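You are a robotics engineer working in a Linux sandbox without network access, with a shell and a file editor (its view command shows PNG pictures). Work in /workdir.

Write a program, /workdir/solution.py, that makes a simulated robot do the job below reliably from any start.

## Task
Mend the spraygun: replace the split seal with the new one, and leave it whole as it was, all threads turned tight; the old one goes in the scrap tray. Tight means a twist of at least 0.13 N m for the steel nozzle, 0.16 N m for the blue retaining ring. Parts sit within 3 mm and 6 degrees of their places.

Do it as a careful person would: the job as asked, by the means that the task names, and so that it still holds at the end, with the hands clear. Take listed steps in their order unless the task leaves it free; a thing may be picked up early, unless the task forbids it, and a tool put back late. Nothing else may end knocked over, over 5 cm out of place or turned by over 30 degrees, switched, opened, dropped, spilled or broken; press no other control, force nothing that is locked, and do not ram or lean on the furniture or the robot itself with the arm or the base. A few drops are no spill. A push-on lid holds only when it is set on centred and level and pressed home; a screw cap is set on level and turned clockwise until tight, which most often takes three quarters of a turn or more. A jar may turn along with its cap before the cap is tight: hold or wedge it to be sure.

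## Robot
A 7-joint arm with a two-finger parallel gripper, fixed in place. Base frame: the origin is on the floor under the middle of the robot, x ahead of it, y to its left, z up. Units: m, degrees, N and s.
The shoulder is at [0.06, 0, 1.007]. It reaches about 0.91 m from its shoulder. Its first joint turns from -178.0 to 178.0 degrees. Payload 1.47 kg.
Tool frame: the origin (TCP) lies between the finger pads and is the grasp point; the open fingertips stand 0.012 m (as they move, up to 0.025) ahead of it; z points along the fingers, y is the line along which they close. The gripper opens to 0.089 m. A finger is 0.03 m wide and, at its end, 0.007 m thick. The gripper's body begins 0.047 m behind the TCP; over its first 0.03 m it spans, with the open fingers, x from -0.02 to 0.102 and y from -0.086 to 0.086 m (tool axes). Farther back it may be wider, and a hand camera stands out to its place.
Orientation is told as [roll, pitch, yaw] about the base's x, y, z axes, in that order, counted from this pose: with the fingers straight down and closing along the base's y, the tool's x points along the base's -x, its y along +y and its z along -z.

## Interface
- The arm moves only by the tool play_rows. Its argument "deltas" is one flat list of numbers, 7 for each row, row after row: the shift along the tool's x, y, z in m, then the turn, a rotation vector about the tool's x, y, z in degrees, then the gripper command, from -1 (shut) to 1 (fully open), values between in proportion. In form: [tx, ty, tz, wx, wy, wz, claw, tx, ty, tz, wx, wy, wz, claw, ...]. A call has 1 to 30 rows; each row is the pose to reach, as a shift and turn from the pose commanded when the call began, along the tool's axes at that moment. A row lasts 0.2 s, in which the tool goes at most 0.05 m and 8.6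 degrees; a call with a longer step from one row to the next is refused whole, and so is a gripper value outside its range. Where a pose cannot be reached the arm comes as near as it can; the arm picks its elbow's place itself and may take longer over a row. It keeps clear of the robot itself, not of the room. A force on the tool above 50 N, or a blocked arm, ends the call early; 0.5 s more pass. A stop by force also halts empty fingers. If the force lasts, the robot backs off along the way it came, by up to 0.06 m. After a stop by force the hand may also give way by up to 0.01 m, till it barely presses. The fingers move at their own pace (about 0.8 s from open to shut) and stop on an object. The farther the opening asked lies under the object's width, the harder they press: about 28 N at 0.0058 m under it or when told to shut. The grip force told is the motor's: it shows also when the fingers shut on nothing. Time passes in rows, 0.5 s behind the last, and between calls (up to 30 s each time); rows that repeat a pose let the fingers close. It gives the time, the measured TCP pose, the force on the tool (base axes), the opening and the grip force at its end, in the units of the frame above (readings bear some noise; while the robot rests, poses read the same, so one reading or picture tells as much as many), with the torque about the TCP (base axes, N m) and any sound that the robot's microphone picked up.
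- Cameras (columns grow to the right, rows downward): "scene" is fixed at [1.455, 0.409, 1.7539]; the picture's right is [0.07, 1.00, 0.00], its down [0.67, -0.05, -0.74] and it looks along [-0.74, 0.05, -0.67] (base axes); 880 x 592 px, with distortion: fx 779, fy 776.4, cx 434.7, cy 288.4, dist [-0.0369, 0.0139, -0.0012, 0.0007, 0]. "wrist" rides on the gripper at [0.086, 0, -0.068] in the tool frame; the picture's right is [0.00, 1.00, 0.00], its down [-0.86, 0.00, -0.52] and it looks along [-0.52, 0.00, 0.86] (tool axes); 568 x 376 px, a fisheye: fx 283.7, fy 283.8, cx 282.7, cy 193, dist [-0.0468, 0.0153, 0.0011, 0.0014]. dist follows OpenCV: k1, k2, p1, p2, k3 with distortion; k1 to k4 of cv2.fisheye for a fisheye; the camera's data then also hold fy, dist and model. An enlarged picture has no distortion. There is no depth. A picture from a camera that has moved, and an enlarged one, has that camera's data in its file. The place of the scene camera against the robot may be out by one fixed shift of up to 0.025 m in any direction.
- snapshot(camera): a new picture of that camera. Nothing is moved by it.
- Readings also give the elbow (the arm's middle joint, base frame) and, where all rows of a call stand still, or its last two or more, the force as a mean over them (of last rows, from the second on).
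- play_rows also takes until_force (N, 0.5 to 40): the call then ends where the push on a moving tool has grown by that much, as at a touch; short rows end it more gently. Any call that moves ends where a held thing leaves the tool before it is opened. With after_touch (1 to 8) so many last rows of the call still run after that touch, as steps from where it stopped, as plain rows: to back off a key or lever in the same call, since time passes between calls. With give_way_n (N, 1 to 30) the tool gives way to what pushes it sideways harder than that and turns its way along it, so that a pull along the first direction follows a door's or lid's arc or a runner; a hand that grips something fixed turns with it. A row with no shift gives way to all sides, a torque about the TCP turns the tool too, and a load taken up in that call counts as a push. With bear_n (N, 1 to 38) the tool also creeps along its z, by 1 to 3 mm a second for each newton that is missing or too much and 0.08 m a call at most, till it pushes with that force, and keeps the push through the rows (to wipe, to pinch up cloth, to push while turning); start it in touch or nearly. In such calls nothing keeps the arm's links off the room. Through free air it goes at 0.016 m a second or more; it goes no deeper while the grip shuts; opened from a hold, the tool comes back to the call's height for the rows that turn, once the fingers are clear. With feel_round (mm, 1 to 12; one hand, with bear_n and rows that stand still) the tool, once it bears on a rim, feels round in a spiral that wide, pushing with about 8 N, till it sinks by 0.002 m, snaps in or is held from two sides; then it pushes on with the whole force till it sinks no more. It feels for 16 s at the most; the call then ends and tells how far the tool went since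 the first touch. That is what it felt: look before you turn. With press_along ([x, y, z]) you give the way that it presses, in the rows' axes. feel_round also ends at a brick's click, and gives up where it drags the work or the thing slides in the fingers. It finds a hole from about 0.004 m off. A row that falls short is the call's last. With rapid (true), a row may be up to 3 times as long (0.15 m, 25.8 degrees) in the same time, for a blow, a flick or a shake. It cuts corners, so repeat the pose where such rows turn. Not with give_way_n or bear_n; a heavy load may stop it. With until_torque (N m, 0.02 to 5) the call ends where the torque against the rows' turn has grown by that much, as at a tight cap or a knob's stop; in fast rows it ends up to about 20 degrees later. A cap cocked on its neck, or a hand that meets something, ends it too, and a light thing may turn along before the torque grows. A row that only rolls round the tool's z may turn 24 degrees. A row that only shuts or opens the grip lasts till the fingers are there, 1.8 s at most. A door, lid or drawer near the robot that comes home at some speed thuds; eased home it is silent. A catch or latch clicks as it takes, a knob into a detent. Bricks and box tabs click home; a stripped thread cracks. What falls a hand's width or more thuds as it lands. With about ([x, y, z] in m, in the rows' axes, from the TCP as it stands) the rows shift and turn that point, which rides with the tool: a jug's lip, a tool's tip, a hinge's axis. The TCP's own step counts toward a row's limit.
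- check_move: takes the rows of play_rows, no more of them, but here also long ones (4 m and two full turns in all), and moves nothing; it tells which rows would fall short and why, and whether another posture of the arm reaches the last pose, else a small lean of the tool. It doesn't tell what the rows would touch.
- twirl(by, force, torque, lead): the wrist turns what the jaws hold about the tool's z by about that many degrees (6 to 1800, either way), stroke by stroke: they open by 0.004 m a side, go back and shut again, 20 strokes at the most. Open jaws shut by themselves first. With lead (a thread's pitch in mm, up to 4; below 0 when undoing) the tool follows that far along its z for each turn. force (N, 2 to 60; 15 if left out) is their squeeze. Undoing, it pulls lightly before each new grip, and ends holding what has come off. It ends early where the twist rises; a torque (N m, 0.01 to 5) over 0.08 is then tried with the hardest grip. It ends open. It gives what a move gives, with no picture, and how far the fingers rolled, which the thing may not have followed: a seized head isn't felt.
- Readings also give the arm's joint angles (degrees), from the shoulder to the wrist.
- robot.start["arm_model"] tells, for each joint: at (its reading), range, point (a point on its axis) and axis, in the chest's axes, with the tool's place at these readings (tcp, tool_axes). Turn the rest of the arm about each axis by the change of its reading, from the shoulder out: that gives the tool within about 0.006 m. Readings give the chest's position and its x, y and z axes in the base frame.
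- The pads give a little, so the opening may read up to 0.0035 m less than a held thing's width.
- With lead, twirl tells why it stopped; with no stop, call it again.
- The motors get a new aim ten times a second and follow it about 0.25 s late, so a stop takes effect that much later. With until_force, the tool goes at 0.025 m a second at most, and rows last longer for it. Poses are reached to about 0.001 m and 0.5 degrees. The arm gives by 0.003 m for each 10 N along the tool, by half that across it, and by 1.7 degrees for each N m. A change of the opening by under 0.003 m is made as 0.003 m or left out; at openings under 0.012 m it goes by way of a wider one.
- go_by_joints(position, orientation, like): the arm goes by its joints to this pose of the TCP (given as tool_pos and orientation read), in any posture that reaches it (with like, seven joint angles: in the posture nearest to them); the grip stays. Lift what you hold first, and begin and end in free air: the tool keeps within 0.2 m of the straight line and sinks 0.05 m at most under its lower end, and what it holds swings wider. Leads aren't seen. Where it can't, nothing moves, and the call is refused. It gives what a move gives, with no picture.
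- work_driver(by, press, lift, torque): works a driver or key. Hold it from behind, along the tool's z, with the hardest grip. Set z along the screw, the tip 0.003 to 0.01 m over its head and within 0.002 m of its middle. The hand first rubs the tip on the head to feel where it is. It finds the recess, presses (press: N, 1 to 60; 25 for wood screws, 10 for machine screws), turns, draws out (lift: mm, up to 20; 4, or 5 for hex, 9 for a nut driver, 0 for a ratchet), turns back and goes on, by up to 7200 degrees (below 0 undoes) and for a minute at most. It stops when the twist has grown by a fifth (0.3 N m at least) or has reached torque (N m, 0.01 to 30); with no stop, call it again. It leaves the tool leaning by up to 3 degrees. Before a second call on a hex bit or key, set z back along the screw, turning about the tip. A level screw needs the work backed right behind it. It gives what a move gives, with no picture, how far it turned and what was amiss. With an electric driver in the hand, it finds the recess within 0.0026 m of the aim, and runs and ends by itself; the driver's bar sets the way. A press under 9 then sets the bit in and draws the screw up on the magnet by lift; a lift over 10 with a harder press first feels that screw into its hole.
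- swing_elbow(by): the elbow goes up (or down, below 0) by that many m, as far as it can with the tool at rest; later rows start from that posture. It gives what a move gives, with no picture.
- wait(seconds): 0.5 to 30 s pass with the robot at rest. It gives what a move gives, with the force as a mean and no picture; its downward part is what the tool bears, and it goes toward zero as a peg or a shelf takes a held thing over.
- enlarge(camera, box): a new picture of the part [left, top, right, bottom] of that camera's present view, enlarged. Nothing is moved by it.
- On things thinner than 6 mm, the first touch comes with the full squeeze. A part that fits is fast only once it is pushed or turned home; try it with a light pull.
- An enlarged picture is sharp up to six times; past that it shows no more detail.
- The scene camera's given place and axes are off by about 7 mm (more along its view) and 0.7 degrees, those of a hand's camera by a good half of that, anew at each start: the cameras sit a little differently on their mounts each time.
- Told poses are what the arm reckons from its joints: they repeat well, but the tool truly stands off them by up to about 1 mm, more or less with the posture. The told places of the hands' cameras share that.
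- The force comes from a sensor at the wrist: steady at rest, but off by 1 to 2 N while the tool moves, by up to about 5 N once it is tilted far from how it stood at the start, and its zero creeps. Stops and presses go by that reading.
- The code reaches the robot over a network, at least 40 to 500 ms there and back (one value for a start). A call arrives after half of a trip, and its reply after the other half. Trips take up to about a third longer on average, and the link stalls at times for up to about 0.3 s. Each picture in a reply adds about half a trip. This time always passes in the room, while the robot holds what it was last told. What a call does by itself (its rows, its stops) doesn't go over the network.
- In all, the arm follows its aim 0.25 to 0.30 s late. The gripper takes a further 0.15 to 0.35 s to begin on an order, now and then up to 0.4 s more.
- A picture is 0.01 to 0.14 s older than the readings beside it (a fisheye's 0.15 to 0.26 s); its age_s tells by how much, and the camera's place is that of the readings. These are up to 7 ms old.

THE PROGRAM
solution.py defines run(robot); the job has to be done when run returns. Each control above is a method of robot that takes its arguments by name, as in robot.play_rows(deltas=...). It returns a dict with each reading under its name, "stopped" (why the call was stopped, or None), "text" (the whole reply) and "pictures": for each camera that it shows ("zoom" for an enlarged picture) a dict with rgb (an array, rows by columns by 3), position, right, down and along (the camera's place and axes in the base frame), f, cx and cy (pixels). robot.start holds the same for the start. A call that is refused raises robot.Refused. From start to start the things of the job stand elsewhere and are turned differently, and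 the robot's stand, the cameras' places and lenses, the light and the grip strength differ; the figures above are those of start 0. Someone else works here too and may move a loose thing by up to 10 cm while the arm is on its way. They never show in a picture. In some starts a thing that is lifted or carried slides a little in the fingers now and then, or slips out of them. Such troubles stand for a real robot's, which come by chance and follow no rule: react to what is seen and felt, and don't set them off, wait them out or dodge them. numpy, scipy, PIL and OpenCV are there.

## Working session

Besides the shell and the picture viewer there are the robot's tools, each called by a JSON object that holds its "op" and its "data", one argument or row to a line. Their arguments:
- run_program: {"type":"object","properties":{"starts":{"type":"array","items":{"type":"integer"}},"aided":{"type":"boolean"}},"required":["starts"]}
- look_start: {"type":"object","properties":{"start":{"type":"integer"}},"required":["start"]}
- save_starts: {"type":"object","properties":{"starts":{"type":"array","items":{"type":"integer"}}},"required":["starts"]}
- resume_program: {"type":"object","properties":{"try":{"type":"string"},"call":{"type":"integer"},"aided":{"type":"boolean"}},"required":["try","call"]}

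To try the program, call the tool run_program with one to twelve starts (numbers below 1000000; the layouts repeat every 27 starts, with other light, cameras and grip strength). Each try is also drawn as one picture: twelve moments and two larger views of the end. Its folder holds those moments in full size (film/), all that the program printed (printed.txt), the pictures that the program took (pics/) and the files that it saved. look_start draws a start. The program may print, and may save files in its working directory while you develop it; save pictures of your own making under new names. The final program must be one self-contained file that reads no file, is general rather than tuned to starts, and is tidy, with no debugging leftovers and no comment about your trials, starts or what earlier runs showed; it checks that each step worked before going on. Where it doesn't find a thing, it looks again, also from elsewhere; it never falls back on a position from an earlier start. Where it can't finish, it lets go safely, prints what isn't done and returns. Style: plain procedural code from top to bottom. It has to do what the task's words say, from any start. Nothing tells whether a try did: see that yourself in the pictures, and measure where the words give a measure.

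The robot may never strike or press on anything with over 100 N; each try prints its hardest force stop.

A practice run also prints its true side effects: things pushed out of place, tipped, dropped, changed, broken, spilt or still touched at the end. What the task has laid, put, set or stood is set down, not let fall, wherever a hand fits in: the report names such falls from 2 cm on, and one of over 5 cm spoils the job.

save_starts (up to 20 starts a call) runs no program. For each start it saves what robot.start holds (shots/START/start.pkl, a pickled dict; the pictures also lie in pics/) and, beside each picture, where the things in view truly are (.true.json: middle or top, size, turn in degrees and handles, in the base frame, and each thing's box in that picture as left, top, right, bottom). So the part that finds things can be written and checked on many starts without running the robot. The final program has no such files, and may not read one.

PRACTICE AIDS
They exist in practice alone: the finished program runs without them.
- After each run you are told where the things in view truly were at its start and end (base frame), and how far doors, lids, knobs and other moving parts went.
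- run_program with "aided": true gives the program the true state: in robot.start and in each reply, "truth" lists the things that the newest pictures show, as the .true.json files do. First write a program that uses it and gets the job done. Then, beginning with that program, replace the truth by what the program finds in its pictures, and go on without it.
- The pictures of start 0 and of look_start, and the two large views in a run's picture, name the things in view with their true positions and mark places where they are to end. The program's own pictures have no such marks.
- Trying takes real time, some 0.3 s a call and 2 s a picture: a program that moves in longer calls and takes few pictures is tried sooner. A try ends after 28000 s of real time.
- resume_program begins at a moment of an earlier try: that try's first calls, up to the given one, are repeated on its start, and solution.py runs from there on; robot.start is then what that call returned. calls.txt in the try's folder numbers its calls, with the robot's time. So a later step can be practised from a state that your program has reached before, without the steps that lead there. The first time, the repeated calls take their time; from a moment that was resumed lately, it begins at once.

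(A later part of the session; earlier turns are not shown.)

```bash
cd /workdir && cat src/p8_steps.py src/z_dbg.py x/drops.py; cat sm.py ev.sh lg.sh vt.py
```

```text
# ---------------------------------------------------------------- handling the parts

def take_hold(job, hold):
    job.hold, hold.yaw = hold, job.yaw


def take_from_bench(job, part, failed):
    """Tries to grip the part as it was last seen and lift it, tells whether that worked, and notes a failed grasp."""
    name = part['name']
    planned, axis = job.places[name], job.part_axes[name]
    hold, yaw, opening, may_brush = plan_grasp(job, part, failed)
    go_over(job, tool_place(hold, planned, yaw), yaw, hold.lean)
    open_to(job, opening)
    look_round(job)
    for height in (0.055, 0.04):
        if not measure_on_bench(job, part, job.places[name]):
            del job.places[name]
            failed.append((yaw, hold.lean))
            return False
        if np.linalg.norm(job.places[name] - planned) > 0.005 or job.part_axes[name] @ axis < 0.98:
            return False
        place = tool_place(hold, job.places[name], yaw)
        if not may_brush:
            travel(job, place + height * UP, tool_axes(yaw, hold.lean))
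        elif not move(job, place + height * UP, tool_axes(yaw, hold.lean), 0.005, until_force=4):
            break
    else:
        raise_elbow(job)
        feel_down(job, place[2], 5, 0.004)
    if job.at[2] > place[2] + 0.003 or not close_on(job, hold):
        failed.append((yaw, hold.lean))
        open_to(job, opening)
        return False
    del job.places[name]
    take_hold(job, hold)
    if hold.offset:
        move(job, job.aim + 0.003 * UP - 0.008 * np.sign(hold.offset) * tool_axes(yaw)[:, 0], step=0.003)
    rise(job)
    return True


def pick_up(job, part):
    """Takes the part from the bench, wherever it is by now; one that has fallen over is stood up first."""
    failed = []
    for _ in range(14):
        if part['name'] not in job.places:
            search(job, part)
        if take_from_bench(job, part, failed):
            job.hold = righting(job.hold) or job.hold
            if -job.hold.axis[2] > 0.93:
                return
            park(job)
            failed = []
    raise Trouble(f"the {part['name']} could not be picked up")


def let_go(job, slack):
    """Opens the fingers by so much, and reckons how far the part has been turned in them."""
    if 'repeat' in job.hold.part:
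        job.spins[job.hold.part['name']] += job.yaw - job.hold.yaw
    open_to(job, job.hold.widths[1] + slack)


def set_down(job, foot, yaw, slack):
    """Lowers the held part till it stands, lets go, and draws the fingers clear."""
    part = job.hold.part
    place = tool_place(job.hold, foot, yaw)
    travel(job, place + 0.022 * UP, tool_axes(yaw, job.hold.lean))
    raise_elbow(job)
    if not feel_down(job, place[2] - 0.02, 3.5, 0.0015):
        raise Trouble(f"the {part['name']} found nothing to stand on")
    let_go(job, slack)
    travel(job, job.aim + 0.055 * UP)
    if not measure_on_bench(job, part, foot):
        search(job, part)


def park(job):
    """Sets the held part down on a place that is still free when seen from over it."""
    job.hold = with_lean(job.hold, np.clip(job.hold.lean, *LEAN_RANGE))
    foot, yaw, merit = plan_parking(job, job.hold)
    for _ in range(3):
        go_over(job, tool_place(job.hold, foot, yaw), yaw, job.hold.lean)
        look_round(job)
        if parking_merits(job, job.hold, foot[None], [yaw])[0, 0] > merit - 0.012:
            break
        foot, yaw, merit = plan_parking(job, job.hold)
    set_down(job, foot, yaw, 0.016)


def scrap(job):
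    """Sets the held part down in the middle of the tray."""
    for _ in range(4):
        planned, (hold, yaw) = job.tray[0], plan_scrapping(job, job.hold)
        go_over(job, tool_place(hold, planned, yaw), yaw, hold.lean)
        job.tray = find_tray(job, [look(job)])
        if not job.tray:
            search_tray(job)
        if np.linalg.norm(job.tray[0] - planned) < 0.012:
            job.hold = hold
            set_down(job, job.tray[0] + TRAY['floor'] * UP, yaw, 0.009)
            job.scrapped = True
            return
    raise Trouble('the scrap tray would not stay in one place')


def grip_on_gun(job, part, height):
    """Shuts the fingers, in line with the gun, on the part that sits so far above its place; tells whether it worked."""
    open_to(job, part['width'] + 0.014)
    place = tool_place(hold_for(part), home(job, part)[:3] + height * UP, job.yaw)
    travel(job, np.r_[place[:2], np.clip(job.aim[2], place[2] + 0.002, place[2] + 0.03)], tool_axes(job.yaw))
    feel_down(job, place[2], 5, 0.004)
    return job.at[2] < place[2] + 0.002 and close_on(job, hold_for(part))


def twirl(job, **options):
    """Turns what is between the fingers, and gives the reason for its stop, if it stopped."""
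    reply = job.robot.twirl(**options)
    take_reading(job, reply)
    dbg(job, 'TWIRL', options, reply['stopped'], reply.get('fingers rolled'), reply.get('strokes'))  # DBG
    return reply['stopped'] or ''


def lift_off(job, part, height):
    """Lifts the gripped part off the gun, and tells whether it came freely."""
    take_hold(job, hold_for(part))
    if not move(job, job.aim + max(part['clear'] - height, 0.005) * UP, step=0.005, until_force=15):
        let_go(job, 0.014)
        return False
    rise(job)
    return True


def take_off(job, part, height):
    """Takes the topmost part off the gun, unscrewing it if it has a thread, and tells whether it came."""
    if not grip_on_gun(job, part, height):
        return False
    on_thread = 'pitch' in part and height < part['thread'] + 0.002
    if on_thread and 'come off' not in twirl(job, by=-1800, force=60, lead=-part['pitch']):
        return False
    return lift_off(job, part, height)


def remove(job, part):
    """Moves the topmost part of the gun to the bench."""
    for attempt in range(8):
        height = height_on_gun(job, part)
        if height is None and not attempt:
            raise Trouble(f"the {part['name']} is not on the gun")
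        if height is None:
            search(job, part)
            return
        try:
            if take_off(job, part, height if attempt else 0.0):
                measure_in_hand(job)
                (scrap if part is OLD_SEAL else park)(job)
                return
        except Slip:
            dbg(job, 'SLIP', part['name'])  # DBG
    raise Trouble(f"the {part['name']} could not be taken off")


def see_it_scrapped(job):
    """Unless the old seal has been set down in the tray and lies there, picks it up and does so."""
    name = OLD_SEAL['name']
    for _ in range(5):
        if job.scrapped and name in job.places and beyond_tray(job, job.places[name]) < -0.012:
            return
        job.scrapped = False
        try:
            pick_up(job, OLD_SEAL)
            measure_in_hand(job)
            scrap(job)
        except Slip:
            dbg(job, 'SLIP', name)  # DBG
    raise Trouble('the old seal could not be put in the scrap tray')


def yaw_for_spin(job, part):
    """The tool's yaw at which the held part is turned as it was on the gun, or looks so."""
    if 'repeat' not in part:
        return np.clip(job.yaw, job.neutral - 140, job.neutral + 140)
    twist = wrapped(job.hold.yaw + job.home_spins[part['name']] - job.spins[part['name']] - job.neutral)
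    return job.neutral + (twist if abs(twist) < 165 else twist - np.sign(twist) * part['repeat'])


def lower_onto_gun(job, part):
    """Feels the held part down to its seat or the start of its thread and lets go; parks it if it is badly held."""
    yaw = yaw_for_spin(job, part)
    go_over(job, job.gun, yaw, job.hold.lean)
    if not measure_in_hand(job) or abs(job.hold.lean) > 20:
        park(job)
        return
    seated = tool_place(job.hold, home(job, part)[:3], yaw)
    travel(job, seated + (part['clear'] + 0.004) * UP, tool_axes(yaw, job.hold.lean))
    travel(job, seated + part['clear'] * UP, tool_axes(yaw, job.hold.lean))
    feel_down(job, seated[2] - 0.004, 6, 0.0015)
    rest = seated[2] + part.get('thread', 0)
    dbg(job, 'LOWERED', part['name'], 1000 * (job.at - seated), 1000 * (job.at[2] - rest))  # DBG
    if job.at[2] > rest + 0.0015:
        play(job, np.zeros((5, 6)), bear_n=9, feel_round=2)
        dbg(job, 'FELT', part['name'], 1000 * (job.at - seated), 1000 * (job.at[2] - rest), job.reading.get('the tool went since the first touch'))  # DBG
    let_go(job, 0.014)


def put_on(job, part):
    """Brings the part from the bench to the gun, and gives how far over its seat it then sits."""
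    height = None
    for _ in range(8):
        set_down_well = True
        try:
            if height is None:
                pick_up(job, part)
            elif grip_on_gun(job, part, height):
                lift_off(job, part, height)
            if job.hold:
                lower_onto_gun(job, part)
        except Slip:
            dbg(job, 'SLIP', part['name'])  # DBG
            set_down_well = False
        height = None if part['name'] in job.places else height_on_gun(job, part)
        if set_down_well and height is not None and height < part.get('thread', 0) + 0.002:
            return height
    raise Trouble(f"the {part['name']} could not be put in its place")


def line_up(job, part, limit):
    """Sees that a part with marks sits on the gun within this angle of how it did, and turns it there if not."""
    name = part['name']
    for _ in range(4):
        height = height_on_gun(job, part)
        if height is None or height > 0.002:
            break
        error = wrapped(job.home_spins[name] - job.spins[name], part['repeat'])
        if abs(error) < limit:
            return
        roll_to(job, job.neutral - error / 2)
        if grip_on_gun(job, part, 0):
            move(job, job.aim, tool_axes(job.yaw + error))
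            job.spins[name] += error
    raise Trouble(f'the {name} does not sit as it did')


def run_down(job, part, height):
    """Spins the part down its thread with a light grip until it is seen to be seated."""
    for _ in range(6):
        grip_on_gun(job, part, height)
        twirl(job, by=1800, force=10, lead=part['pitch'], torque=0.07)
        height = height_on_gun(job, part)
        if height is None:
            break
        if height < 0.0012:
            return
    raise Trouble(f"the {part['name']} would not run down its thread")


def tighten(job, part):
    """Turns the seated part on in small steps with the hardest grip, until the wrist feels it well tight."""
    best = 0
    for _ in range(4):
        roll_to(job, job.neutral + 90)
        zero = np.mean([job.robot.wait(seconds=0.5)['moment'][2] for _ in range(4)])
        if grip_on_gun(job, part, 0):
            twists = [0, 0]
            for step in [0.5, 1, 1, 2] + [3] * 30:
                play(job, np.array([[0, 0, 0, 0, 0, step]]))
                twists.append(job.reading['moment'][2] - zero)
                best = max(best, np.mean(twists[-3:]))
                if best > 1.5 * part['least_twist'] or twists[-1] > 2.5 * part['least_twist']:
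                    best = max(best, np.mean(twists[-2:]))
                    break
            dbg(job, 'TWIST', part['name'], best, np.round(twists[2:], 2).tolist())  # DBG
        height = height_on_gun(job, part)
        if best > 1.25 * part['least_twist']:
            break
    if best < part['least_twist'] or height is None or height > 0.002:
        raise Trouble(f"the {part['name']} did not come tight (twist {best:.2f} N m)")


def check_tray(job):
    """Looks that the old seal still lies in the tray, and puts it back there if not."""
    hold, yaw = plan_scrapping(job, hold_for(OLD_SEAL))
    go_over(job, tool_place(hold, job.tray[0], yaw), yaw, hold.lean)
    look_round(job)
    if not measure_on_bench(job, OLD_SEAL, job.places[OLD_SEAL['name']]):
        search_tray(job)
        search(job, OLD_SEAL)
    see_it_scrapped(job)


# ---------------------------------------------------------------- the job

def begin(robot):
    """What is known before the first move."""
    job = SimpleNamespace(robot=robot, aim=np.zeros(3), aim_axes=np.eye(3), neutral=0.0, claw=1.0, hold=None,
                          correction=np.zeros(6), gun=None, wood=None, tray=None, scrapped=False,
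                          places={}, part_axes={}, spins={}, home_spins={})
    take_reading(job, robot.start)
    lens = make_view(robot.start['pictures']['wrist'])
    job.lens = dict(lens, told_axes=job.axes.T @ lens['told_axes'], told_place=(lens['told_place'] - job.at) @ job.axes)
    return job


def draw_back(job):
    """Sets down whatever is still held, opens the hand and takes it up out of the way."""
    try:
        if job.hold:
            park(job)
    except (Trouble, Slip, job.robot.Refused):
        if job.hold and feel_down(job, job.cells[0, 0, 2], 3.5, 0.003):
            let_go(job, 0.009)
    if job.gun is not None and not job.hold:
        if job.claw < 0 and job.reading['gripper_force'] > 5:
            open_to(job, job.reading['opening'] + 0.009)
        move(job, within_reach(np.r_[job.aim[:2], max(job.aim[2], travel_height(job, None))], job.aim_axes[:, 2]))
        move(job, within_reach(job.gun + 0.22 * UP), tool_axes(job.yaw))


def run(robot):
    job = begin(robot)
    coming_off, going_on = (RING, CAP, NOZZLE, BAFFLE, OLD_SEAL), (NEW_SEAL, BAFFLE, NOZZLE, CAP, RING)
    to_do = ([f"take off the {part['name']}" for part in coming_off] + [f"fit the {part['name']}" for part in going_on]
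             + ['check the air cap and the scrap tray'])
    try:
        find_gun(job)
        measure_gun(job)
        map_bench(job)
        dbg(job, 'gun', job.gun, job.heading, job.home_spins, job.tray)  # DBG
        search(job, NEW_SEAL)
        if not job.tray:
            search_tray(job)
        for part in coming_off:
            remove(job, part)
            if part is OLD_SEAL:
                see_it_scrapped(job)
            to_do.pop(0)
        dbg_map(job)  # DBG
        for part in going_on:
            height = put_on(job, part)
            if 'repeat' in part or part is RING:
                line_up(job, CAP_IN_RING if part is RING else part, 2.5)
            if 'pitch' in part:
                run_down(job, part, height)
                tighten(job, part)
            to_do.pop(0)
        line_up(job, CAP_IN_RING, 4.5)
        check_tray(job)
        print('The spraygun has its new seal and is whole and tight again; the old seal is in the scrap tray.')
    except (Trouble, robot.Refused) as trouble:
        print(f"Stopped: {trouble}. Not done: {', '.join(to_do)}.")
    draw_back(job)


# ---- development helpers
import sys, time, pickle
np.set_printoptions(precision=4, suppress=True, linewidth=200)
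DBG = SimpleNamespace(n=0, truth={})
def dbg(job, *a):
    a = [f"{x.part['name']} lean {x.lean:.1f} off {x.offset} axis {x.axis.round(2)} w {x.widths}" if isinstance(x, SimpleNamespace) else round(float(x), 4) if isinstance(x, float) else x for x in a]
    with open('log.txt', 'a') as f: print(f"[{getattr(job.robot, '_n', 0)}]", *a, file=f)
def dbg_reading(job, r):
    fr = sys._getframe(2); names = []
    while fr and len(names) < 4 and fr.f_code.co_name != 'run':
        if fr.f_code.co_name not in ('play', 'move'): names.append(fr.f_code.co_name)
        fr = fr.f_back
    extra = {k: r[k] for k in r if k not in ('stopped','text','clock','tool_pos','orientation','force','moment','opening','gripper_force','joint angles','elbow',"joints allow a turn about the tool's z of",'chest position','chest axes','truth','pictures','arm_model','mean force') and 'stopped' not in k}
    dbg(job, '  .', '<'.join(names), f"t={r['clock']} p={r['tool_pos']} o={r['orientation']} F={r['force']} M={r['moment'][2]} w={r['opening']} g={r['gripper_force']} j7={r['joint angles'][6]} j5={r['joint angles'][4]} e={dbg_elbow(job, r)}", (r['stopped'] or '')[:70], extra or '')
    dbg_truth(job, r)
def dbg_elbow(job, r):
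    fl = job.at - HAND_LENGTH * job.axes[:, 2] - SHOULDER
    return round(float(np.cross(unit(fl * [1, 1, 0]), np.array(r['elbow']) - SHOULDER)[2]), 3)
def dbg_truth(job, r):
    for t in r.get('truth', []):
        if 'centre' in t:
            row = (t['centre'], t.get('yaw'), t.get('tilt'))
            if DBG.truth.get(t['name']) != row and 'shorts' not in t['name']: dbg(job, '      T', t['name'], *row, t.get('foot_top_z'))
            DBG.truth[t['name']] = row
def dbg_fit(job, tag, view, shape, pose, quality, expected, blocks=()):
    like = likeness(against_bench(view, placed(pose, circle(*shape['face'], 32))), shape['tint'] or NEW_SEAL['tint']).mean() if 'bench' in view and 'face' in shape else nose_scores(view, pose[None, :3])[0]
    seen = np.nanmedian(against_bench(view, placed(pose, circle(*shape['face'], 32))), 0).round(2) if 'bench' in view and 'face' in shape else ''
    dbg(job, 'FIT', tag, pose, 'd', (1000 * (pose[:3] - expected)).round(1), 'q', round(quality, 2), 'like', round(float(like), 2), seen)
    im = view['rgb'][:, :, ::-1].copy()
    for u, v in project(view, placed(pose, outline(shape, pose, view, blocks)[0])): cv2.circle(im, (int(u * 16), int(v * 16)), 18, (0, 0, 255), -1, cv2.LINE_AA, 4)
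    cv2.imwrite(f"fit_{getattr(job.robot, '_n', 0):03d}_{tag.replace(' ', '_')}.jpg", im)
def dbg_map(job):
    h = height_map(job, TALL)
    im = np.zeros(h.shape + (3,), np.uint8); im[job.bench] = (60, 110, 160); im[h > 0] = (255, 255, 255); im[job.clutter] = (0, 0, 200)
    for n, p in job.places.items(): i, j = cell_of(job, p); cv2.putText(im, n[:3], (int(j), int(i)), 0, 0.35, (0, 255, 0))
    i, j = cell_of(job, job.gun + 0.3 * unit(SHOULDER - job.gun)); cv2.circle(im, (int(j), int(i)), 4, (255, 0, 0), -1)
    cv2.imwrite('map.png', im)
    pickle.dump({k: v for k, v in vars(job).items() if k not in ('robot', 'lens', 'reading', 'cells', 'hold', 'first_views')}, open('job.pkl', 'wb'))


def drop_it(job, rng):
    foot, yaw, _ = plan_parking(job, job.hold)
    name = job.hold.part['name']
    share = rng.uniform(0.35, 1.0)
    lean = rng.choice([0, 20, 35, 45, 45, -28])
    yaw = job.neutral + rng.choice([-1, 1]) * rng.uniform(60, 120)
    there = job.gun + (foot - job.gun) * share
    go_over(job, job.gun, yaw)
    travel(job, within_reach(np.r_[there[:2], job.aim[2]], tool_axes(yaw, lean)[:, 2]), tool_axes(yaw, lean))
    if share > 0.8 and lean >= 0: travel(job, job.aim - rng.uniform(0, 0.09) * UP)
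    dbg(job, 'DROP', name, job.at, lean)
    open_to(job, FULL_OPENING)
    play(job, np.zeros((8, 6)))
def run(robot):
    job = begin(robot)
    rng = np.random.default_rng(int(abs(robot.start['pictures']['scene']['rgb'].sum())) % 100000)
    try:
        find_gun(job); measure_gun(job); map_bench(job)
        search(job, NEW_SEAL)
        if not job.tray: search_tray(job)
        for part in (RING, CAP, NOZZLE, BAFFLE, OLD_SEAL, NEW_SEAL):
            try:
                if part is NEW_SEAL: pick_up(job, part)
                else:
                    for attempt in range(5):
                        if take_off(job, part, height_on_gun(job, part)): break
                measure_in_hand(job)
                drop_it(job, rng)
            except Slip: dbg(job, 'SLIP', part['name'])
            for attempt in range(4):
              try:
                height = None if part is NEW_SEAL else height_on_gun(job, part)
                if height is None: pick_up(job, part)
                elif not take_off(job, part, height): continue
                measure_in_hand(job)
                (scrap if part is OLD_SEAL else park)(job)
                dbg(job, 'RECOVERED', part['name']); break
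              except Slip: dbg(job, 'SLIP', part['name'])
              except Trouble as t:
                dbg(job, 'TROUBLE', t); print(t)
                if job.hold: draw_back(job)
                break
    except (Trouble, robot.Refused) as t:
        print('stopped', t)
    draw_back(job)
"summary of drops: python3 sm.py RUN"
import sys,glob,re
alias={'retaining ring':'blue retaining ring','air cap':'brass air cap','nozzle':'steel nozzle','baffle':'black air baffle','old seal':'split seal','new seal':'new seal'}
for d in sorted(glob.glob(f'runs/{sys.argv[1]}_start*')):
    L=open(d+'/log.txt').read().splitlines(); cur=None
    for l in L:
        n=int(l[1:l.index(']')])
        m=re.search(r'\] (DROP|SLIP) (retaining ring|air cap|nozzle|baffle|old seal|new seal)',l)
        if m and cur is None: cur=dict(name=m.group(2),n=n,kind=m.group(1),lean=l.split()[-1] if m.group(1)=='DROP' else '',T=None,g=0,p=0,found=None)
        elif m: cur['kind']+='+slip'
        if cur:
            if ' T '+alias[cur['name']] in l and not cur['found']: cur['T']=re.sub(r' \[[^[]*$','',l.split(alias[cur['name']])[1])
            if '] grasp' in l: cur['g']+=1; cur['found']=cur['found'] or n
            if '] parking' in l: cur['p']+=1
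            if 'RECOVERED' in l or 'TROUBLE' in l:
                print(d[-8:],cur['n'],n,cur['kind'],cur['name'],cur['lean'],cur['T'],'grasps',cur['g'],'parks',cur['p'],'OK' if 'RECO' in l else 'FAIL'+l[-14:]); cur=None
    if cur: print(d[-8:],'open',cur)
#!/bin/bash
# events between two calls: ./ev.sh run from to [maxlines]
awk -F'[][]' -v a=$2 -v b=$3 '$2>=a&&$2<=b' runs/$1/log.txt | grep -v ' \. \(travel\|roll_to\|open_to\)[^ ]* t=.* e=[-0-9.]*  *\($\|{.hardest\)' | grep -v 'T leaf\| spin ' | sed -e 's/<[a-z_<>]* t=[0-9.]*//' -e 's/ g=[0-9.]* j7/ j7/' -e 's/ 0\.     0\.    \]/]/' -e 's/stopped in row/stop/' -e 's/ M=[-0-9.]*//' -e 's/np.float64//g' -e 's/  */ /g' | cut -c1-${5:-165} | head -${4:-60}
#!/bin/bash
# short log of a run: ./lg.sh rundir [from to]  (with from/to: all lines of these calls)
if [ -n "$2" ]; then awk -F'[][]' -v a=$2 -v b=$3 '$2>=a&&$2<=b' runs/$1/log.txt | sed -e 's/<[a-z_<]* t=/ t=/' -e 's/ g=[0-9.]* j7/ j7/' -e 's/ 0\.     0\.    \]/]/' | cut -c1-${4:-170}
else grep -v '  \. \|      T ' runs/$1/log.txt | sed -e 's/ 0\.     0\.    \]/]/' | cut -c1-150; fi
import json,glob,os
for f in sorted(glob.glob('/workdir/src/p*.py')): exec(compile(open(f).read(),f,'exec'))
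from mont import mont
def load(f,corr=None):
    j=json.load(open(f[:-4]+'.json')); j['rgb']=cv2.imread(f)[:,:,::-1].copy(); return make_view(j,corr)
def draw(view,shape,pose,blocks=(),im=None,col=(0,0,255)):
    im=view['rgb'][:,:,::-1].copy() if im is None else im
    p,t=outline(shape,pose,view,blocks)
    for u,v in project(view,placed(pose,p)): cv2.circle(im,(int(u*16),int(v*16)),20,col,-1,cv2.LINE_AA,4)
    return im
def picture_of(d,n):
    "file of the picture taken in the call that the log numbers n"
    calls=[(int(l.split()[0])+1,l.split()[3]) for l in open(d+'/calls.txt')]
    kind=dict(calls)[n]; k=[c for c,x in calls if x==kind].index(n)
    return sorted(glob.glob(d+'/pics/*_zoom.png'))[k] if kind=='enlarge' else sorted(glob.glob(d+'/pics/*_wrist.png'))[k+1]
```

```bash
cd /workdir && python3 sm.py 020 | cut -c1-170; nproc; free -g | head -2
```

```text
_start55 67 185 DROP retaining ring 45  [0.49, 0.261, 0.765] 67.0 90 grasps 8 parks 3 OK
_start55 203 351 DROP air cap -28  [0.69, 0.365, 0.757] 15.0 99 grasps 6 parks 6 OK
_start55 378 821 DROP nozzle 45  [0.527, 0.164, 0.752] -89.0 90 grasps 14 parks 0 FAILt be picked up
_start55 837 871 DROP baffle 35  [0.543, 0.128, 0.745] 136.0 180 grasps 1 parks 1 OK
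_start55 888 919 DROP old seal 20  [0.42, 0.182, 0.748] 164.0 180 grasps 1 parks 0 OK
_start55 938 1095 DROP new seal 45  [0.802, 0.033, 0.744] -100.0 0 grasps 14 parks 0 FAILt be picked up
_start57 67 183 DROP+slip retaining ring 45  [0.063, 0.553, 0.765] -155.0 90 grasps 1 parks 1 FAIL was not found
_start57 197 378 DROP+slip air cap 35  [0.315, 0.444, 0.757] -55.0 99 grasps 5 parks 4 FAIL was not found
_start57 403 949 DROP+slip+slip+slip nozzle -28  [-0.006, 0.5, 0.752] 114.0 0 grasps 33 parks 11 FAILt be picked up
_start57 965 1003 DROP baffle 0  [0.373, 0.479, 0.745] -169.0 180 grasps 1 parks 1 OK
_start57 1019 1055 DROP old seal -28 None grasps 1 parks 0 OK
_start57 1085 1244 DROP new seal 45 None grasps 14 parks 3 OK
_start58 65 148 DROP retaining ring 20  [0.067, 0.267, 0.016] -14.0 0 grasps 0 parks 0 FAIL was not found
_start58 162 231 DROP air cap 45  [0.599, 0.444, 0.756] 137.0 131 grasps 0 parks 0 FAIL was not found
_start58 257 301 DROP nozzle 45  [0.338, 0.44, 0.752] -124.0 0 grasps 1 parks 1 OK
_start58 319 667 DROP baffle 45  [-0.003, 2.157, 0.017] -82.0 90 grasps 14 parks 0 FAILt be picked up
_start58 683 716 DROP old seal 0  [0.361, 0.483, 0.744] 87.0 0 grasps 1 parks 0 OK
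_start58 737 853 DROP new seal 45  [0.348, 0.749, 0.755] -137.0 90 grasps 8 parks 3 OK
_start61 83 190 DROP retaining ring 45  [0.472, 0.524, 0.765] -1.0 90 grasps 14 parks 1 FAILt be picked up
_start61 208 271 DROP air cap 0  [0.492, 0.363, 0.758] 173.0 0 grasps 3 parks 1 OK
_start61 299 387 DROP nozzle 45  [0.392, 0.513, 0.752] 51.0 90 grasps 3 parks 2 OK
_start61 405 437 DROP baffle 20  [0.213, 0.402, 0.745] 148.0 0 grasps 1 parks 1 OK
_start61 454 710 DROP old seal 45  [0.417, 0.234, 0.747] 17.0 0 grasps 14 parks 0 FAILt be picked up
_start61 731 787 DROP new seal 45  [-0.042, 0.56, 0.004] 73.0 0 grasps 0 parks 0 FAIL was not found
_start62 98 179 DROP retaining ring 45  [-1.097, 0.907, 0.025] -71.0 90 grasps 0 parks 0 FAIL was not found
_start62 194 340 DROP air cap 45  [0.118, 0.662, 0.757] -106.0 99 grasps 14 parks 0 FAILt be picked up
_start62 363 447 SLIP nozzle   [0.011, 0.526, 0.752] 85.0 90 grasps 2 parks 2 OK
_start62 463 564 DROP baffle 45  [-0.26, 0.935, 0.005] -124.0 0 grasps 0 parks 0 FAIL was not found
_start62 578 685 DROP old seal 45  [0.292, 0.441, 0.757] -27.0 90 grasps 10 parks 0 FAIL up on its way
_start62 707 737 DROP new seal 20  [0.107, 0.615, 0.744] 157.0 0 grasps 1 parks 1 OK
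_start66 71 161 DROP retaining ring 35  [0.874, -0.553, 0.025] -20.0 90 grasps 0 parks 0 FAIL was not found
_start66 174 233 DROP air cap 20  [0.218, -0.087, 0.064] 120.0 0 grasps 0 parks 0 FAIL was not found
_start66 258 629 DROP nozzle -28  [0.404, 0.353, 0.784] -68.0 0 grasps 14 parks 0 FAILt be picked up
_start66 647 681 DROP baffle 35  [0.724, 0.178, 0.745] 143.0 0 grasps 1 parks 1 OK
_start66 699 759 DROP old seal 20  [0.516, 0.413, 0.744] 173.0 180 grasps 3 parks 0 OK
_start66 781 811 DROP new seal 35  [0.766, 0.199, 0.744] -57.0 0 grasps 1 parks 1 OK
_start69 84 179 DROP retaining ring 45  [0.374, -0.114, 0.756] 90.0 180 grasps 4 parks 3 OK
_start69 197 230 DROP air cap 0  [0.463, 0.009, 0.758] 81.0 0 grasps 1 parks 1 OK
_start69 258 533 DROP nozzle 20  [0.493, -0.113, 0.752] -126.0 90 grasps 14 parks 2 FAILt be picked up
_start69 550 584 DROP baffle 0  [0.464, -0.057, 0.745] 4.0 0 grasps 1 parks 1 OK
_start69 601 811 DROP old seal 35  [0.773, -0.234, 0.744] -130.0 0 grasps 14 parks 0 FAILt be picked up
_start74 66 185 DROP retaining ring 20  [0.575, 0.362, 0.759] -53.0 180 grasps 8 parks 0 FAIL up on its way
_start74 202 266 DROP air cap 45  [0.343, 0.566, 0.765] 107.0 99 grasps 2 parks 2 OK
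_start74 294 332 DROP nozzle 45  [0.295, 0.558, 0.752] -9.0 0 grasps 1 parks 1 OK
_start74 351 404 DROP baffle 35  [0.432, 0.345, 0.745] 77.0 0 grasps 1 parks 1 OK
_start74 421 525 DROP old seal 45  [0.384, 0.409, 0.755] -65.0 90 grasps 8 parks 0 OK
_start74 543 575 DROP new seal 45  [0.323, 0.536, 0.744] 32.0 180 grasps 1 parks 1 OK
2
               total        used        free      shared  buff/cache   available
Mem:               3           0           3           0           0           3
```

```bash
cd /workdir && for d in runs/018_* runs/020_*; do grep -n 'SLIP' $d/log.txt | while IFS=: read n rest; do echo "== $d $rest"; head -$n $d/log.txt | grep '  \. ' | tail -2 | sed -e 's/ F=.* w=/ w=/' -e 's/ g=.*j7/ j7/' | cut -c1-190; done; done
```

```text
== runs/018_start34 [87] SLIP air cap
[86]   . roll_to<go_over<park<remove t=221.6 p=[0.2986, 0.5224, 0.9752] o=[0.0, 0.0, 15.4] w=0.0308 j7=-117.0  
[87]   . travel<go_over<park<remove t=223.6 p=[0.4181, 0.4527, 0.9746] o=[0.1, 0.1, 15.4] w=0.0 j7=-131.6 stopped in row 6: the held thing left the tool; the commanded pose is  {'heard': 'th
== runs/018_start35 [61] SLIP retaining ring
[60]   . lift_off<take_off<remove t=192.5 p=[0.1918, 0.6288, 0.9671] o=[0.2, -0.3, 79.4] w=0.0488 j7=-165.2  
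[61]   . travel<rise<lift_off<take_off t=193.9 p=[0.1918, 0.6287, 0.9748] o=[0.2, -0.3, 79.4] w=0.038 j7=-165.4 stopped in row 2: the held thing left the tool; the commanded pose is  
== runs/018_start53 [89] SLIP air cap
[87]   . travel<go_over<park<remove t=249.9 p=[0.1704, 0.6686, 0.9762] o=[0.0, 0.3, -79.9] w=0.0318 j7=-13.1  
[89]   . travel<set_down<park<remove t=252.8 p=[0.1706, 0.6693, 0.788] o=[0.2, 0.7, -79.9] w=0.0 j7=-9.4 stopped in row 8: the held thing left the tool; the commanded pose is  
== runs/020_start57 [105] SLIP retaining ring
[103]   . travel<go_over<park<pick_up t=245.4 p=[0.0909, 0.5235, 0.9898] o=[0.4, 45.0, -177.5] w=0.0489 j7=118.6 j5=-46.5 e=-0.011  
[105]   . travel<set_down<park<pick_up t=247.0 p=[0.0907, 0.5239, 0.8832] o=[-0.1, 45.1, -178.0] w=0.0343 j7=129.2 j5=-50.8 e=-0.019 stopped in row 4: the held thing left the tool; the comma
== runs/020_start57 [320] SLIP air cap
[319]   . close_on<take_from_bench<pick_up t=599.0 p=[0.0959, 0.5252, 0.7692] o=[-0.1, 0.0, 4.8] w=0.0369 j7=-96.9 j5=-2.6 e=-0.008  
[320]   . travel<rise<take_from_bench<pick_up t=601.2 p=[0.0958, 0.525, 0.9757] o=[-0.1, 0.0, 4.8] w=0.0 j7=-97.7 j5=-1.4 e=-0.006 stopped in row 8: the held thing left the tool; the command
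== runs/020_start57 [439] SLIP nozzle
[438]   . roll_to<go_over<park t=872.5 p=[0.226, 0.5241, 0.9747] o=[-0.1, 0.1, 122.4] w=0.0224 j7=132.8 j5=-4.1 e=-0.014  
[439]   . travel<go_over<park t=874.0 p=[0.326, 0.4739, 0.9754] o=[-0.1, -0.5, 122.5] w=0.0 j7=119.7 j5=-2.1 e=-0.009 stopped in row 5: the held thing left the tool; the commanded pose is  {
== runs/020_start57 [690] SLIP nozzle
[689]   . close_on<take_from_bench<pick_up t=1290.0 p=[0.357, 0.4752, 0.7662] o=[0.1, 0.0, -115.2] w=0.0229 j7=-5.9 j5=-1.3 e=-0.004  
[690]   . travel<rise<take_from_bench<pick_up t=1291.8 p=[0.3574, 0.4743, 0.9576] o=[0.1, 0.2, -115.2] w=0.0 j7=-6.2 j5=-1.1 e=-0.003 stopped in row 7: the held thing left the tool; the comm
== runs/020_start57 [765] SLIP nozzle
[764]   . close_on<take_from_bench<pick_up t=1394.7 p=[0.1013, 0.5231, 0.7669] o=[0.2, 0.1, 139.9] w=0.0229 j7=127.6 j5=-3.0 e=-0.009  
[765]   . travel<rise<take_from_bench<pick_up t=1396.3 p=[0.101, 0.5224, 0.9183] o=[0.2, 0.1, 139.9] w=0.0 j7=126.6 j5=-1.4 e=-0.006 stopped in row 6: the held thing left the tool; the comma
== runs/020_start62 [363] SLIP nozzle
[362]   . lift_off<take_off t=1036.6 p=[0.1907, 0.6288, 0.9382] o=[0.3, -0.1, 75.0] w=0.0224 j7=-160.4 j5=-32.8 e=-0.08  
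[363]   . travel<rise<lift_off<take_off t=1038.1 p=[0.1906, 0.6289, 0.9744] o=[0.3, -0.1, 74.9] w=0.0 j7=-161.5 j5=-31.9 e=-0.072 stopped in row 3: the held thing left the tool; the commande
```

```bash
cd /workdir && grep -h 'shift in tool' runs/018_*/log.txt runs/020_*/log.txt | sed 's/.*tool//' | tr -d '[]' | awk '{ if ($1*$1+$3*$3>4 || $5*$5>9) print; n++ } END {print n, "measurements"}'; for d in runs/018_* runs/020_*; do echo $d $(grep 'shift in tool' $d/log.txt | sed 's/.*tool//' | tr -d '[]' | awk '{ if ($1*$1+$3*$3>4 || $5*$5>9) k++; n++ } END {print k+0, n}') slips $(grep -c SLIP $d/log.txt); done
```

```text
 4.709  0.0972 8.7903 lean -0.9156
 -0.301   0.6644  2.7819 lean -0.3062
  4.2953  0.0647 -1.5999 lean -1.4433
 1.2 0.1 3.3 lean -0.2108
  0.5 -0.2  7.4 lean -0.3293
128 measurements
runs/018_start27 0 10 slips 0
runs/018_start34 1 2 slips 1
runs/018_start35 0 slips 1
runs/018_start39 0 11 slips 0
runs/018_start42 2 10 slips 0
runs/018_start43 0 10 slips 0
runs/018_start47 0 10 slips 0
runs/018_start53 0 2 slips 1
runs/020_start55 0 10 slips 0
runs/020_start57 0 10 slips 5
runs/020_start58 0 9 slips 0
runs/020_start61 1 9 slips 0
runs/020_start62 0 7 slips 1
runs/020_start66 0 9 slips 0
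runs/020_start69 1 8 slips 0
runs/020_start74 0 11 slips 0
```

```bash
cd /workdir && ./ev.sh 020_start55 938 1000 30 200; echo; ./ev.sh 020_start69 601 700 30 200
```

```text
[938] T new seal [0.669, 0.125, 0.877] 7.0 45 [0.86, 0.895]
[938] DROP new seal [0.6607 0.1387 0.8932] 45
[939] . open_to p=[0.6607, 0.1386, 0.893] o=[0.3, 45.0, 122.9] F=[-0.5, -0.4, 0.0] w=0.0888 j7=111.8 j5=-47.9 e=0.011 {'heard': 'thud'}
[939] T new seal [0.802, 0.033, 0.744] -100.0 0 [0.74, 0.748]
[940] . drop_it t=1638.1 p=[0.6607, 0.1387, 0.893] o=[0.3, 45.0, 122.9] F=[-0.5, -0.4, 0.2] w=0.0888 j7=111.8 j5=-47.9 e=0.011 
[944] FIT bench new seal [0.8031 0.0328 0.7408] d [-2. 2.7 0.7] q 0.85 like 0.91 [-0.6 -0.16 0.13]
[944] grasp -0.0128 new seal lean 16.0 off 0.011 axis [ 0.28 0. -0.96] w (0.03, 0.03) -135.6446 0.046 True
[950] FIT bench new seal [0.8015 0.0336 0.7403] d [-1.6 0.8 -0.5] q 0.81 like 1.0 [-0.58 -0.15 0.12]
[951] . take_from_bench p=[0.789, 0.0207, 0.824] o=[0.1, 15.9, -135.6] F=[-0.2, -0.8, -0.1] w=0.0459 j7=-49.4 j5=5.5 e=-0.012 
[952] FIT bench new seal [0.8015 0.0334 0.7405] d [ 0. -0.2 0.2] q 0.81 like 1.0 [-0.57 -0.16 0.13]
[953] . take_from_bench p=[0.7889, 0.0214, 0.8103] o=[0.2, 16.0, -135.6] F=[0.0, -0.9, -0.3] w=0.0459 j7=-49.6 j5=5.4 e=-0.012 
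[954] . feel_down p=[0.7947, 0.0202, 0.7853] o=[1.3, 16.8, -135.2] F=[-0.7, -1.5, -0.1] w=0.0459 j7=-50.3 j5=5.3 e=-0.012 {'the forearm leant on something, up to 30 N': ''}
[955] . open_to p=[0.7947, 0.0202, 0.7853] o=[1.3, 16.8, -135.2] F=[-0.3, -1.2, -0.1] w=0.0459 j7=-50.3 j5=5.3 e=-0.012 {'the forearm leant on something, up to 30 N': ''}
[955] grasp -0.0171 new seal lean -22.0 off -0.011 axis [-0.37 0. -0.93] w (0.03, 0.03) -308.1446 0.046 True
[956] . travel p=[0.793, 0.0206, 0.9608] o=[0.2, 16.0, -135.6] F=[0.3, -0.7, -0.5] w=0.0459 j7=-46.2 j5=4.4 e=-0.008 {'the forearm leant on something, up to 29 N': ''}
[963] FIT bench new seal [0.8006 0.0337 0.7401] d [-0.9 0.2 -0.4] q 0.99 like 1.0 [-0.62 -0.17 0.13]
[964] . take_from_bench p=[0.7892, 0.0174, 0.8244] o=[-0.1, -21.8, 52.0] F=[-0.1, -1.1, 0.0] w=0.0459 j7=109.5 j5=28.1 e=0.016 
[965] FIT bench new seal [0.8018 0.0332 0.7404] d [ 1.2 -0.5 0.3] q 1.0 like 1.0 [-0.65 -0.19 0.12]
[966] . take_from_bench p=[0.7891, 0.0173, 0.8105] o=[0.0, -22.3, 52.0] F=[0.2, -1.1, -0.3] w=0.0459 j7=108.5 j5=28.8 e=0.017 
[967] . feel_down p=[0.8004, 0.0137, 0.8141] o=[-2.7, -23.5, 53.0] F=[0.3, -0.8, -0.2] w=0.0459 j7=107.2 j5=29.3 e=0.017 stop 8: the arm was blocked (forearm on something outside); {'the forearm leant
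[968] grasp -0.0195 new seal lean 16.0 off 0.011 axis [ 0.28 0. -0.96] w (0.03, 0.03) -135.6446 0.046 True
[975] FIT bench new seal [0.8014 0.0336 0.7404] d [-0.4 0.4 -0.1] q 0.82 like 1.0 [-0.58 -0.15 0.13]
[976] . take_from_bench p=[0.7888, 0.0214, 0.8243] o=[0.0, 15.8, -135.7] F=[0.0, -1.0, -0.4] w=0.0459 j7=-49.5 j5=6.0 e=-0.011 {'hardest press of base, trunk or arm so far': '55 N', 'stops so far': 1}
[977] FIT bench new seal [0.8019 0.0331 0.7407] d [ 0.5 -0.5 0.4] q 0.83 like 1.0 [-0.57 -0.16 0.13]
[978] . take_from_bench p=[0.7892, 0.0211, 0.8108] o=[-0.1, 16.3, -135.7] F=[0.1, -0.8, -0.4] w=0.0459 j7=-50.1 j5=6.3 e=-0.011 {'hardest press of base, trunk or arm so far': '55 N', 'stops so far': 1
[979] . feel_down p=[0.7956, 0.0193, 0.7851] o=[0.8, 17.1, -135.3] F=[-1.1, -0.3, 0.1] w=0.0459 j7=-51.0 j5=6.2 e=-0.011 stop 12: the force on the tool changed by as much as was ask {'the forearm lean
[980] grasp -0.0187 new seal lean 28.0 off 0.008 axis [ 0.47 0. -0.88] w (0.03, 0.03) -128.1446 0.046 True
[985] FIT bench new seal [0.8007 0.034 0.7402] d [-1.2 0.9 -0.6] q 0.85 like 1.0 [-0.57 -0.15 0.13]
[986] . take_from_bench p=[0.7929, 0.0184, 0.8366] o=[1.0, 28.6, -127.5] F=[0.3, -1.0, -0.1] w=0.0459 j7=-68.1 j5=15.2 e=-0.025 {'the forearm leant on something, up to 22 N': '', 'hardest press of bas
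[987] FIT bench new seal [0.8015 0.0341 0.7396] d [ 0.8 0.2 -0.5] q 0.84 like 1.0 [-0.59 -0.16 0.14]

[601] T split seal [0.639, -0.073, 0.957] 120.0 35 [0.942, 0.972]
[601] DROP old seal [ 0.6393 -0.0611 0.9747] 35
[602] . open_to p=[0.6392, -0.061, 0.9748] o=[0.4, 35.0, 90.7] F=[0.0, -1.6, -0.5] w=0.0883 j7=106.2 j5=-32.1 e=0.011 {'heard': 'thud'}
[602] T split seal [0.773, -0.234, 0.744] -130.0 0 [0.74, 0.748]
[603] . drop_it t=1240.3 p=[0.6392, -0.0611, 0.9748] o=[0.4, 35.0, 90.7] F=[0.0, -1.5, -0.5] w=0.0883 j7=106.2 j5=-32.1 e=0.011 
[609] CAUGHT 0.22 0.43 [ 0.5767 -0.0449 0.8809] [ 0.16 -0.42 0.89]
[609] FIT gun old seal [ 0.5799 -0.0394 0.8909 0. 0. ] d [-0.3 0.6 16.3] q 0.22 like 0.19 [-0.15 0.22 0.06]
[613] FIT bench old seal [0.3472 0.127 0.7396] d [4.4 4.5 0. ] q 0.09 like 0.0 [ 0.01 -0.01 -0.05]
[614] FIT bench old seal [0.8699 0.0426 0.7393] d [ 9.6 5.1 -0.4] q 0.26 like 0.0 [-0.14 0.19 -0.07]
[615] FIT bench old seal [0.3853 0.1492 0.7395] d [-5. 6.8 -0.1] q 0.18 like 0.0 [-0.1 0.18 -0.8 ]
[620] FIT bench old seal [ 0.7793 -0.2275 0.7392 0. 0. ] d [ 4. 0. -0.4] q 0.98 like 0.0 [ 0.13 -0.08 -0.29]
[620] grasp 0.005 old seal lean -22.0 off -0.008 axis [-0.37 0. -0.93] w (0.03, 0.03) -334.6647 0.046 False
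[626] FIT bench old seal [ 0.7741 -0.2365 0.7395 0. 0. ] d [-5.2 -9. 0.3] q 1.0 like 0.0 [ 0.13 -0.07 -0.28]
[626] grasp 0.0065 old seal lean 16.0 off 0.004 axis [ 0.28 0. -0.96] w (0.03, 0.03) -184.6647 0.046 True
[632] FIT bench old seal [ 0.7731 -0.2356 0.7396 0. 0. ] d [-1. 0.9 0. ] q 0.99 like 0.0 [ 0.14 -0.08 -0.31]
[633] . take_from_bench p=[0.7633, -0.2342, 0.8282] o=[-0.1, 16.2, 175.5] F=[0.2, -1.3, 1.2] w=0.0456 j7=-20.5 j5=10.1 e=0.01 
[634] . take_from_bench p=[0.7622, -0.2345, 0.8241] o=[0.0, 16.3, 175.5] F=[0.6, -0.6, 1.3] w=0.0456 j7=-20.7 j5=10.1 e=0.01 
[635] FIT bench old seal [ 0.7729 -0.2341 0.7399 0. 0. ] d [-0.2 1.4 0.3] q 0.99 like 0.0 [ 0.12 -0.06 -0.31]
[636] . take_from_bench p=[0.7627, -0.2328, 0.8096] o=[-0.1, 15.6, 175.0] F=[0.6, -0.6, 0.9] w=0.0456 j7=-19.9 j5=10.0 e=0.01 
[637] . feel_down p=[0.7621, -0.2332, 0.7689] o=[-0.1, 15.6, 175.0] F=[0.5, -0.7, 1.1] w=0.0456 j7=-20.4 j5=10.3 e=0.01 
[638] . close_on p=[0.7624, -0.2326, 0.7709] o=[-0.1, 15.9, 175.0] F=[0.8, -0.6, 3.2] w=0.0 j7=-20.5 j5=10.4 e=0.01 
[638] T split seal [0.783, -0.226, 0.744] -91.0 0 [0.74, 0.748]
[639] . close_on p=[0.7624, -0.2326, 0.7709] o=[-0.1, 15.9, 175.0] F=[0.5, -0.4, 3.5] w=0.0 j7=-20.5 j5=10.4 e=0.011 
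[640] T split seal [0.786, -0.212, 0.745] -93.0 3 [0.74, 0.75]
[640] grasp 0.005 old seal lean 16.0 off 0.004 axis [ 0.28 0. -0.96] w (0.03, 0.03) -207.1647 0.046 True
[641] T split seal [0.785, -0.211, 0.744] -93.0 0 [0.74, 0.748]
[647] FALLEN 0.1 0.43 [ 0.7833 -0.2233 0.755 ] [-0.4 -0.92 -0.02]
[647] FIT bench old seal [ 0.7798 -0.2255 0.7396 0. 0. ] d [ 6.9 8.7 -0.3] q 0.1 like 0.0 [ 0. -0. -0.11]
[650] FIT bench old seal [0.67 0.1163 0.7396] d [ 4.7 -1.2 -0. ] q 0.1 like 0.0 [ 0.01 -0.01 -0.02]
[651] FIT bench old seal [ 0.7308 -0.045 0.7398 0. 0. ] d [0.5 0.1 0.2] q 0.19 like 0.0 [-0.12 0.2 -0.81]
```

```bash
cd /workdir && cat > ev2.sh <<'E'
#!/bin/bash
# planning events only: ./ev2.sh run from to [maxlines] [pattern of truth name]
awk -F'[][]' -v a=$2 -v b=$3 '$2>=a&&$2<=b' runs/$1/log.txt | grep "grasp\|parking\|SLIP\|FIT \|close_on\|feel_down\| T .*${5:-zzz}\|stopped in\|leant" | sed -e 's/<[a-z_<>]* t=[0-9.]*//' -e 's/ g=[0-9.]* j7.* e=[-0-9.]*//' -e 's/ 0\. *0\. *\]/]/' -e 's/stopped in row/stop/' -e 's/ M=[-0-9.]*//' -e 's/np.float64//g' -e 's/  */ /g' -e 's/ like.*//' -e 's/: the force on the tool changed.*//' -e "s/{'hardest.*//" -e 's/ d \[[^]]*\]//' | awk '{k=$2" "$3} k==p && $3=="close_on" {next} {p=k; print}' | cut -c1-140 | head -${4:-60}
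E
chmod +x ev2.sh; ./ev2.sh 020_start61 83 190 50 ring
```

```text
[83] T blue retaining ring [0.395, 0.487, 0.979] 10.0 45 [0.943, 1.015]
[84] T blue retaining ring [0.435, 0.525, 0.765] 0.0 90 [0.735, 0.795]
[85] T blue retaining ring [0.472, 0.524, 0.765] -1.0 90 [0.736, 0.793]
[91] FIT gun retaining ring [0.2948 0.5259 0.8805] q 0.35
[95] FIT bench retaining ring [0.4709 0.5261 0.7394] q 0.18
[99] FIT bench retaining ring [ 0.4718 0.5072 0.7634 -1.5716 0.0273] q 0.94
[99] grasp 0.0094 retaining ring lean 8.0 off 0.0 axis [-0.14 -0.99 -0.02] w (0.033, 0.035) -189.1265 0.051 False
[105] FIT bench retaining ring [ 0.4718 0.5083 0.7647 -1.5826 0.0311] q 0.97
[107] FIT bench retaining ring [ 0.4711 0.5086 0.7647 -1.5711 0.0293] q 0.94
[109] . feel_down p=[0.4684, 0.5258, 0.7767] o=[-0.1, 7.9, 170.8] F=[-0.1, 0.3, -0.2] w=0.0505 
[110] . close_on p=[0.4684, 0.5259, 0.7769] o=[-0.1, 7.9, 170.8] F=[0.1, 0.3, -0.2] w=0.0323 
[110] T blue retaining ring [0.472, 0.525, 0.764] -9.0 90 [0.734, 0.794]
[111] . close_on p=[0.4684, 0.5259, 0.7769] o=[-0.1, 7.9, 170.8] F=[0.2, 0.3, 0.0] w=0.0323 
[112] T blue retaining ring [0.471, 0.526, 0.977] -9.0 90 [0.947, 1.007]
[112] parking retaining ring lean 8.0 off 0.0 axis [-0.14 -0.99 -0.02] w (0.033, 0.035) [0.1665 0.4737 0.7399] -104.1265 0.1468
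[113] T blue retaining ring [0.298, 0.523, 0.976] -9.0 90 [0.944, 1.008]
[114] T blue retaining ring [0.297, 0.526, 0.975] 76.0 90 [0.943, 1.008]
[115] T blue retaining ring [0.167, 0.473, 0.976] 76.0 90 [0.946, 1.006]
[116] T blue retaining ring [0.167, 0.473, 0.977] 76.0 90 [0.947, 1.007]
[117] T blue retaining ring [0.167, 0.473, 0.785] 76.0 90 [0.755, 0.816]
[118] . feel_down p=[0.1661, 0.47, 0.7771] o=[0.1, 7.9, -104.0] F=[0.1, -0.5, 0.5] w=0.0323 stop 17
[118] T blue retaining ring [0.167, 0.474, 0.764] 76.0 90 [0.734, 0.794]
[119] T blue retaining ring [0.168, 0.473, 0.764] 76.0 90 [0.734, 0.794]
[121] FIT bench retaining ring [0.1512 0.4782 0.7635 0.3911 1.5209] q 0.88
[121] grasp 0.0137 retaining ring lean -22.0 off 0.004 axis [ 0.93 -0.04 -0.37] w (0.049, 0.0511) -196.6265 0.0671 False
[128] FIT bench retaining ring [ 0.1834 0.4692 0.7632 -0.3911 -1.5207] q 0.97
[128] grasp 0.0151 retaining ring lean 45.0 off 0.0 axis [-0.71 0.04 -0.71] w (0.049, 0.0511) -196.6265 0.0671 False
[132] FIT bench new seal [0.1888 0.5693 0.7399] q 0.36
[133] FIT bench retaining ring [0.1517 0.478 0.7643 0.3873 1.518 ] q 0.9
[133] grasp 0.0146 retaining ring lean -22.0 off 0.004 axis [ 0.92 -0.04 -0.38] w (0.049, 0.0511) -196.6265 0.0671 False
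[137] FIT bench retaining ring [ 0.1835 0.4693 0.7631 -0.3914 -1.5204] q 0.96
[137] grasp 0.0151 retaining ring lean 45.0 off 0.0 axis [-0.71 0.04 -0.71] w (0.049, 0.0511) -196.6265 0.0671 False
[141] FIT bench new seal [0.1886 0.5694 0.7399] q 0.38
[142] FIT bench retaining ring [ 0.1837 0.4702 0.7632 -0.3903 -1.525 ] q 0.93
[144] FIT bench retaining ring [0.1515 0.4782 0.7638 0.3879 1.5187] q 0.98
[144] grasp 0.0147 retaining ring lean -22.0 off 0.004 axis [ 0.93 -0.04 -0.38] w (0.049, 0.0511) -196.6265 0.0671 False
[149] FIT bench retaining ring [ 0.1832 0.4691 0.7633 -0.3908 -1.5207] q 0.97
[149] grasp 0.0151 retaining ring lean 45.0 off 0.0 axis [-0.71 0.04 -0.71] w (0.049, 0.0511) -196.6265 0.0671 False
[153] FIT bench new seal [0.1879 0.5676 0.7398] q 0.28
[154] FIT bench retaining ring [ 0.1839 0.4704 0.7638 -0.3896 -1.5247] q 0.9
[156] FIT bench retaining ring [0.1514 0.4782 0.764 0.3876 1.5192] q 0.98
[156] grasp 0.0146 retaining ring lean -22.0 off 0.004 axis [ 0.93 -0.04 -0.38] w (0.049, 0.0511) -196.6265 0.0671 False
[161] FIT bench retaining ring [ 0.1831 0.4691 0.7633 -0.3909 -1.5206] q 0.97
[161] grasp 0.0151 retaining ring lean 45.0 off 0.0 axis [-0.71 0.04 -0.71] w (0.049, 0.0511) -196.6265 0.0671 False
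[165] FIT bench new seal [0.1888 0.5694 0.7399] q 0.37
[166] FIT bench retaining ring [0.152 0.4784 0.7627 0.3885 1.5174] q 0.91
[166] grasp 0.0147 retaining ring lean -22.0 off 0.004 axis [ 0.92 -0.04 -0.38] w (0.049, 0.0511) -196.6265 0.0671 False
[170] FIT bench retaining ring [ 0.1833 0.4693 0.763 -0.3912 -1.5206] q 0.99
[170] grasp 0.0151 retaining ring lean 45.0 off 0.0 axis [-0.71 0.04 -0.71] w (0.049, 0.0511) -196.6265 0.0671 False
[174] FIT bench new seal [0.1887 0.5695 0.7398] q 0.39
```

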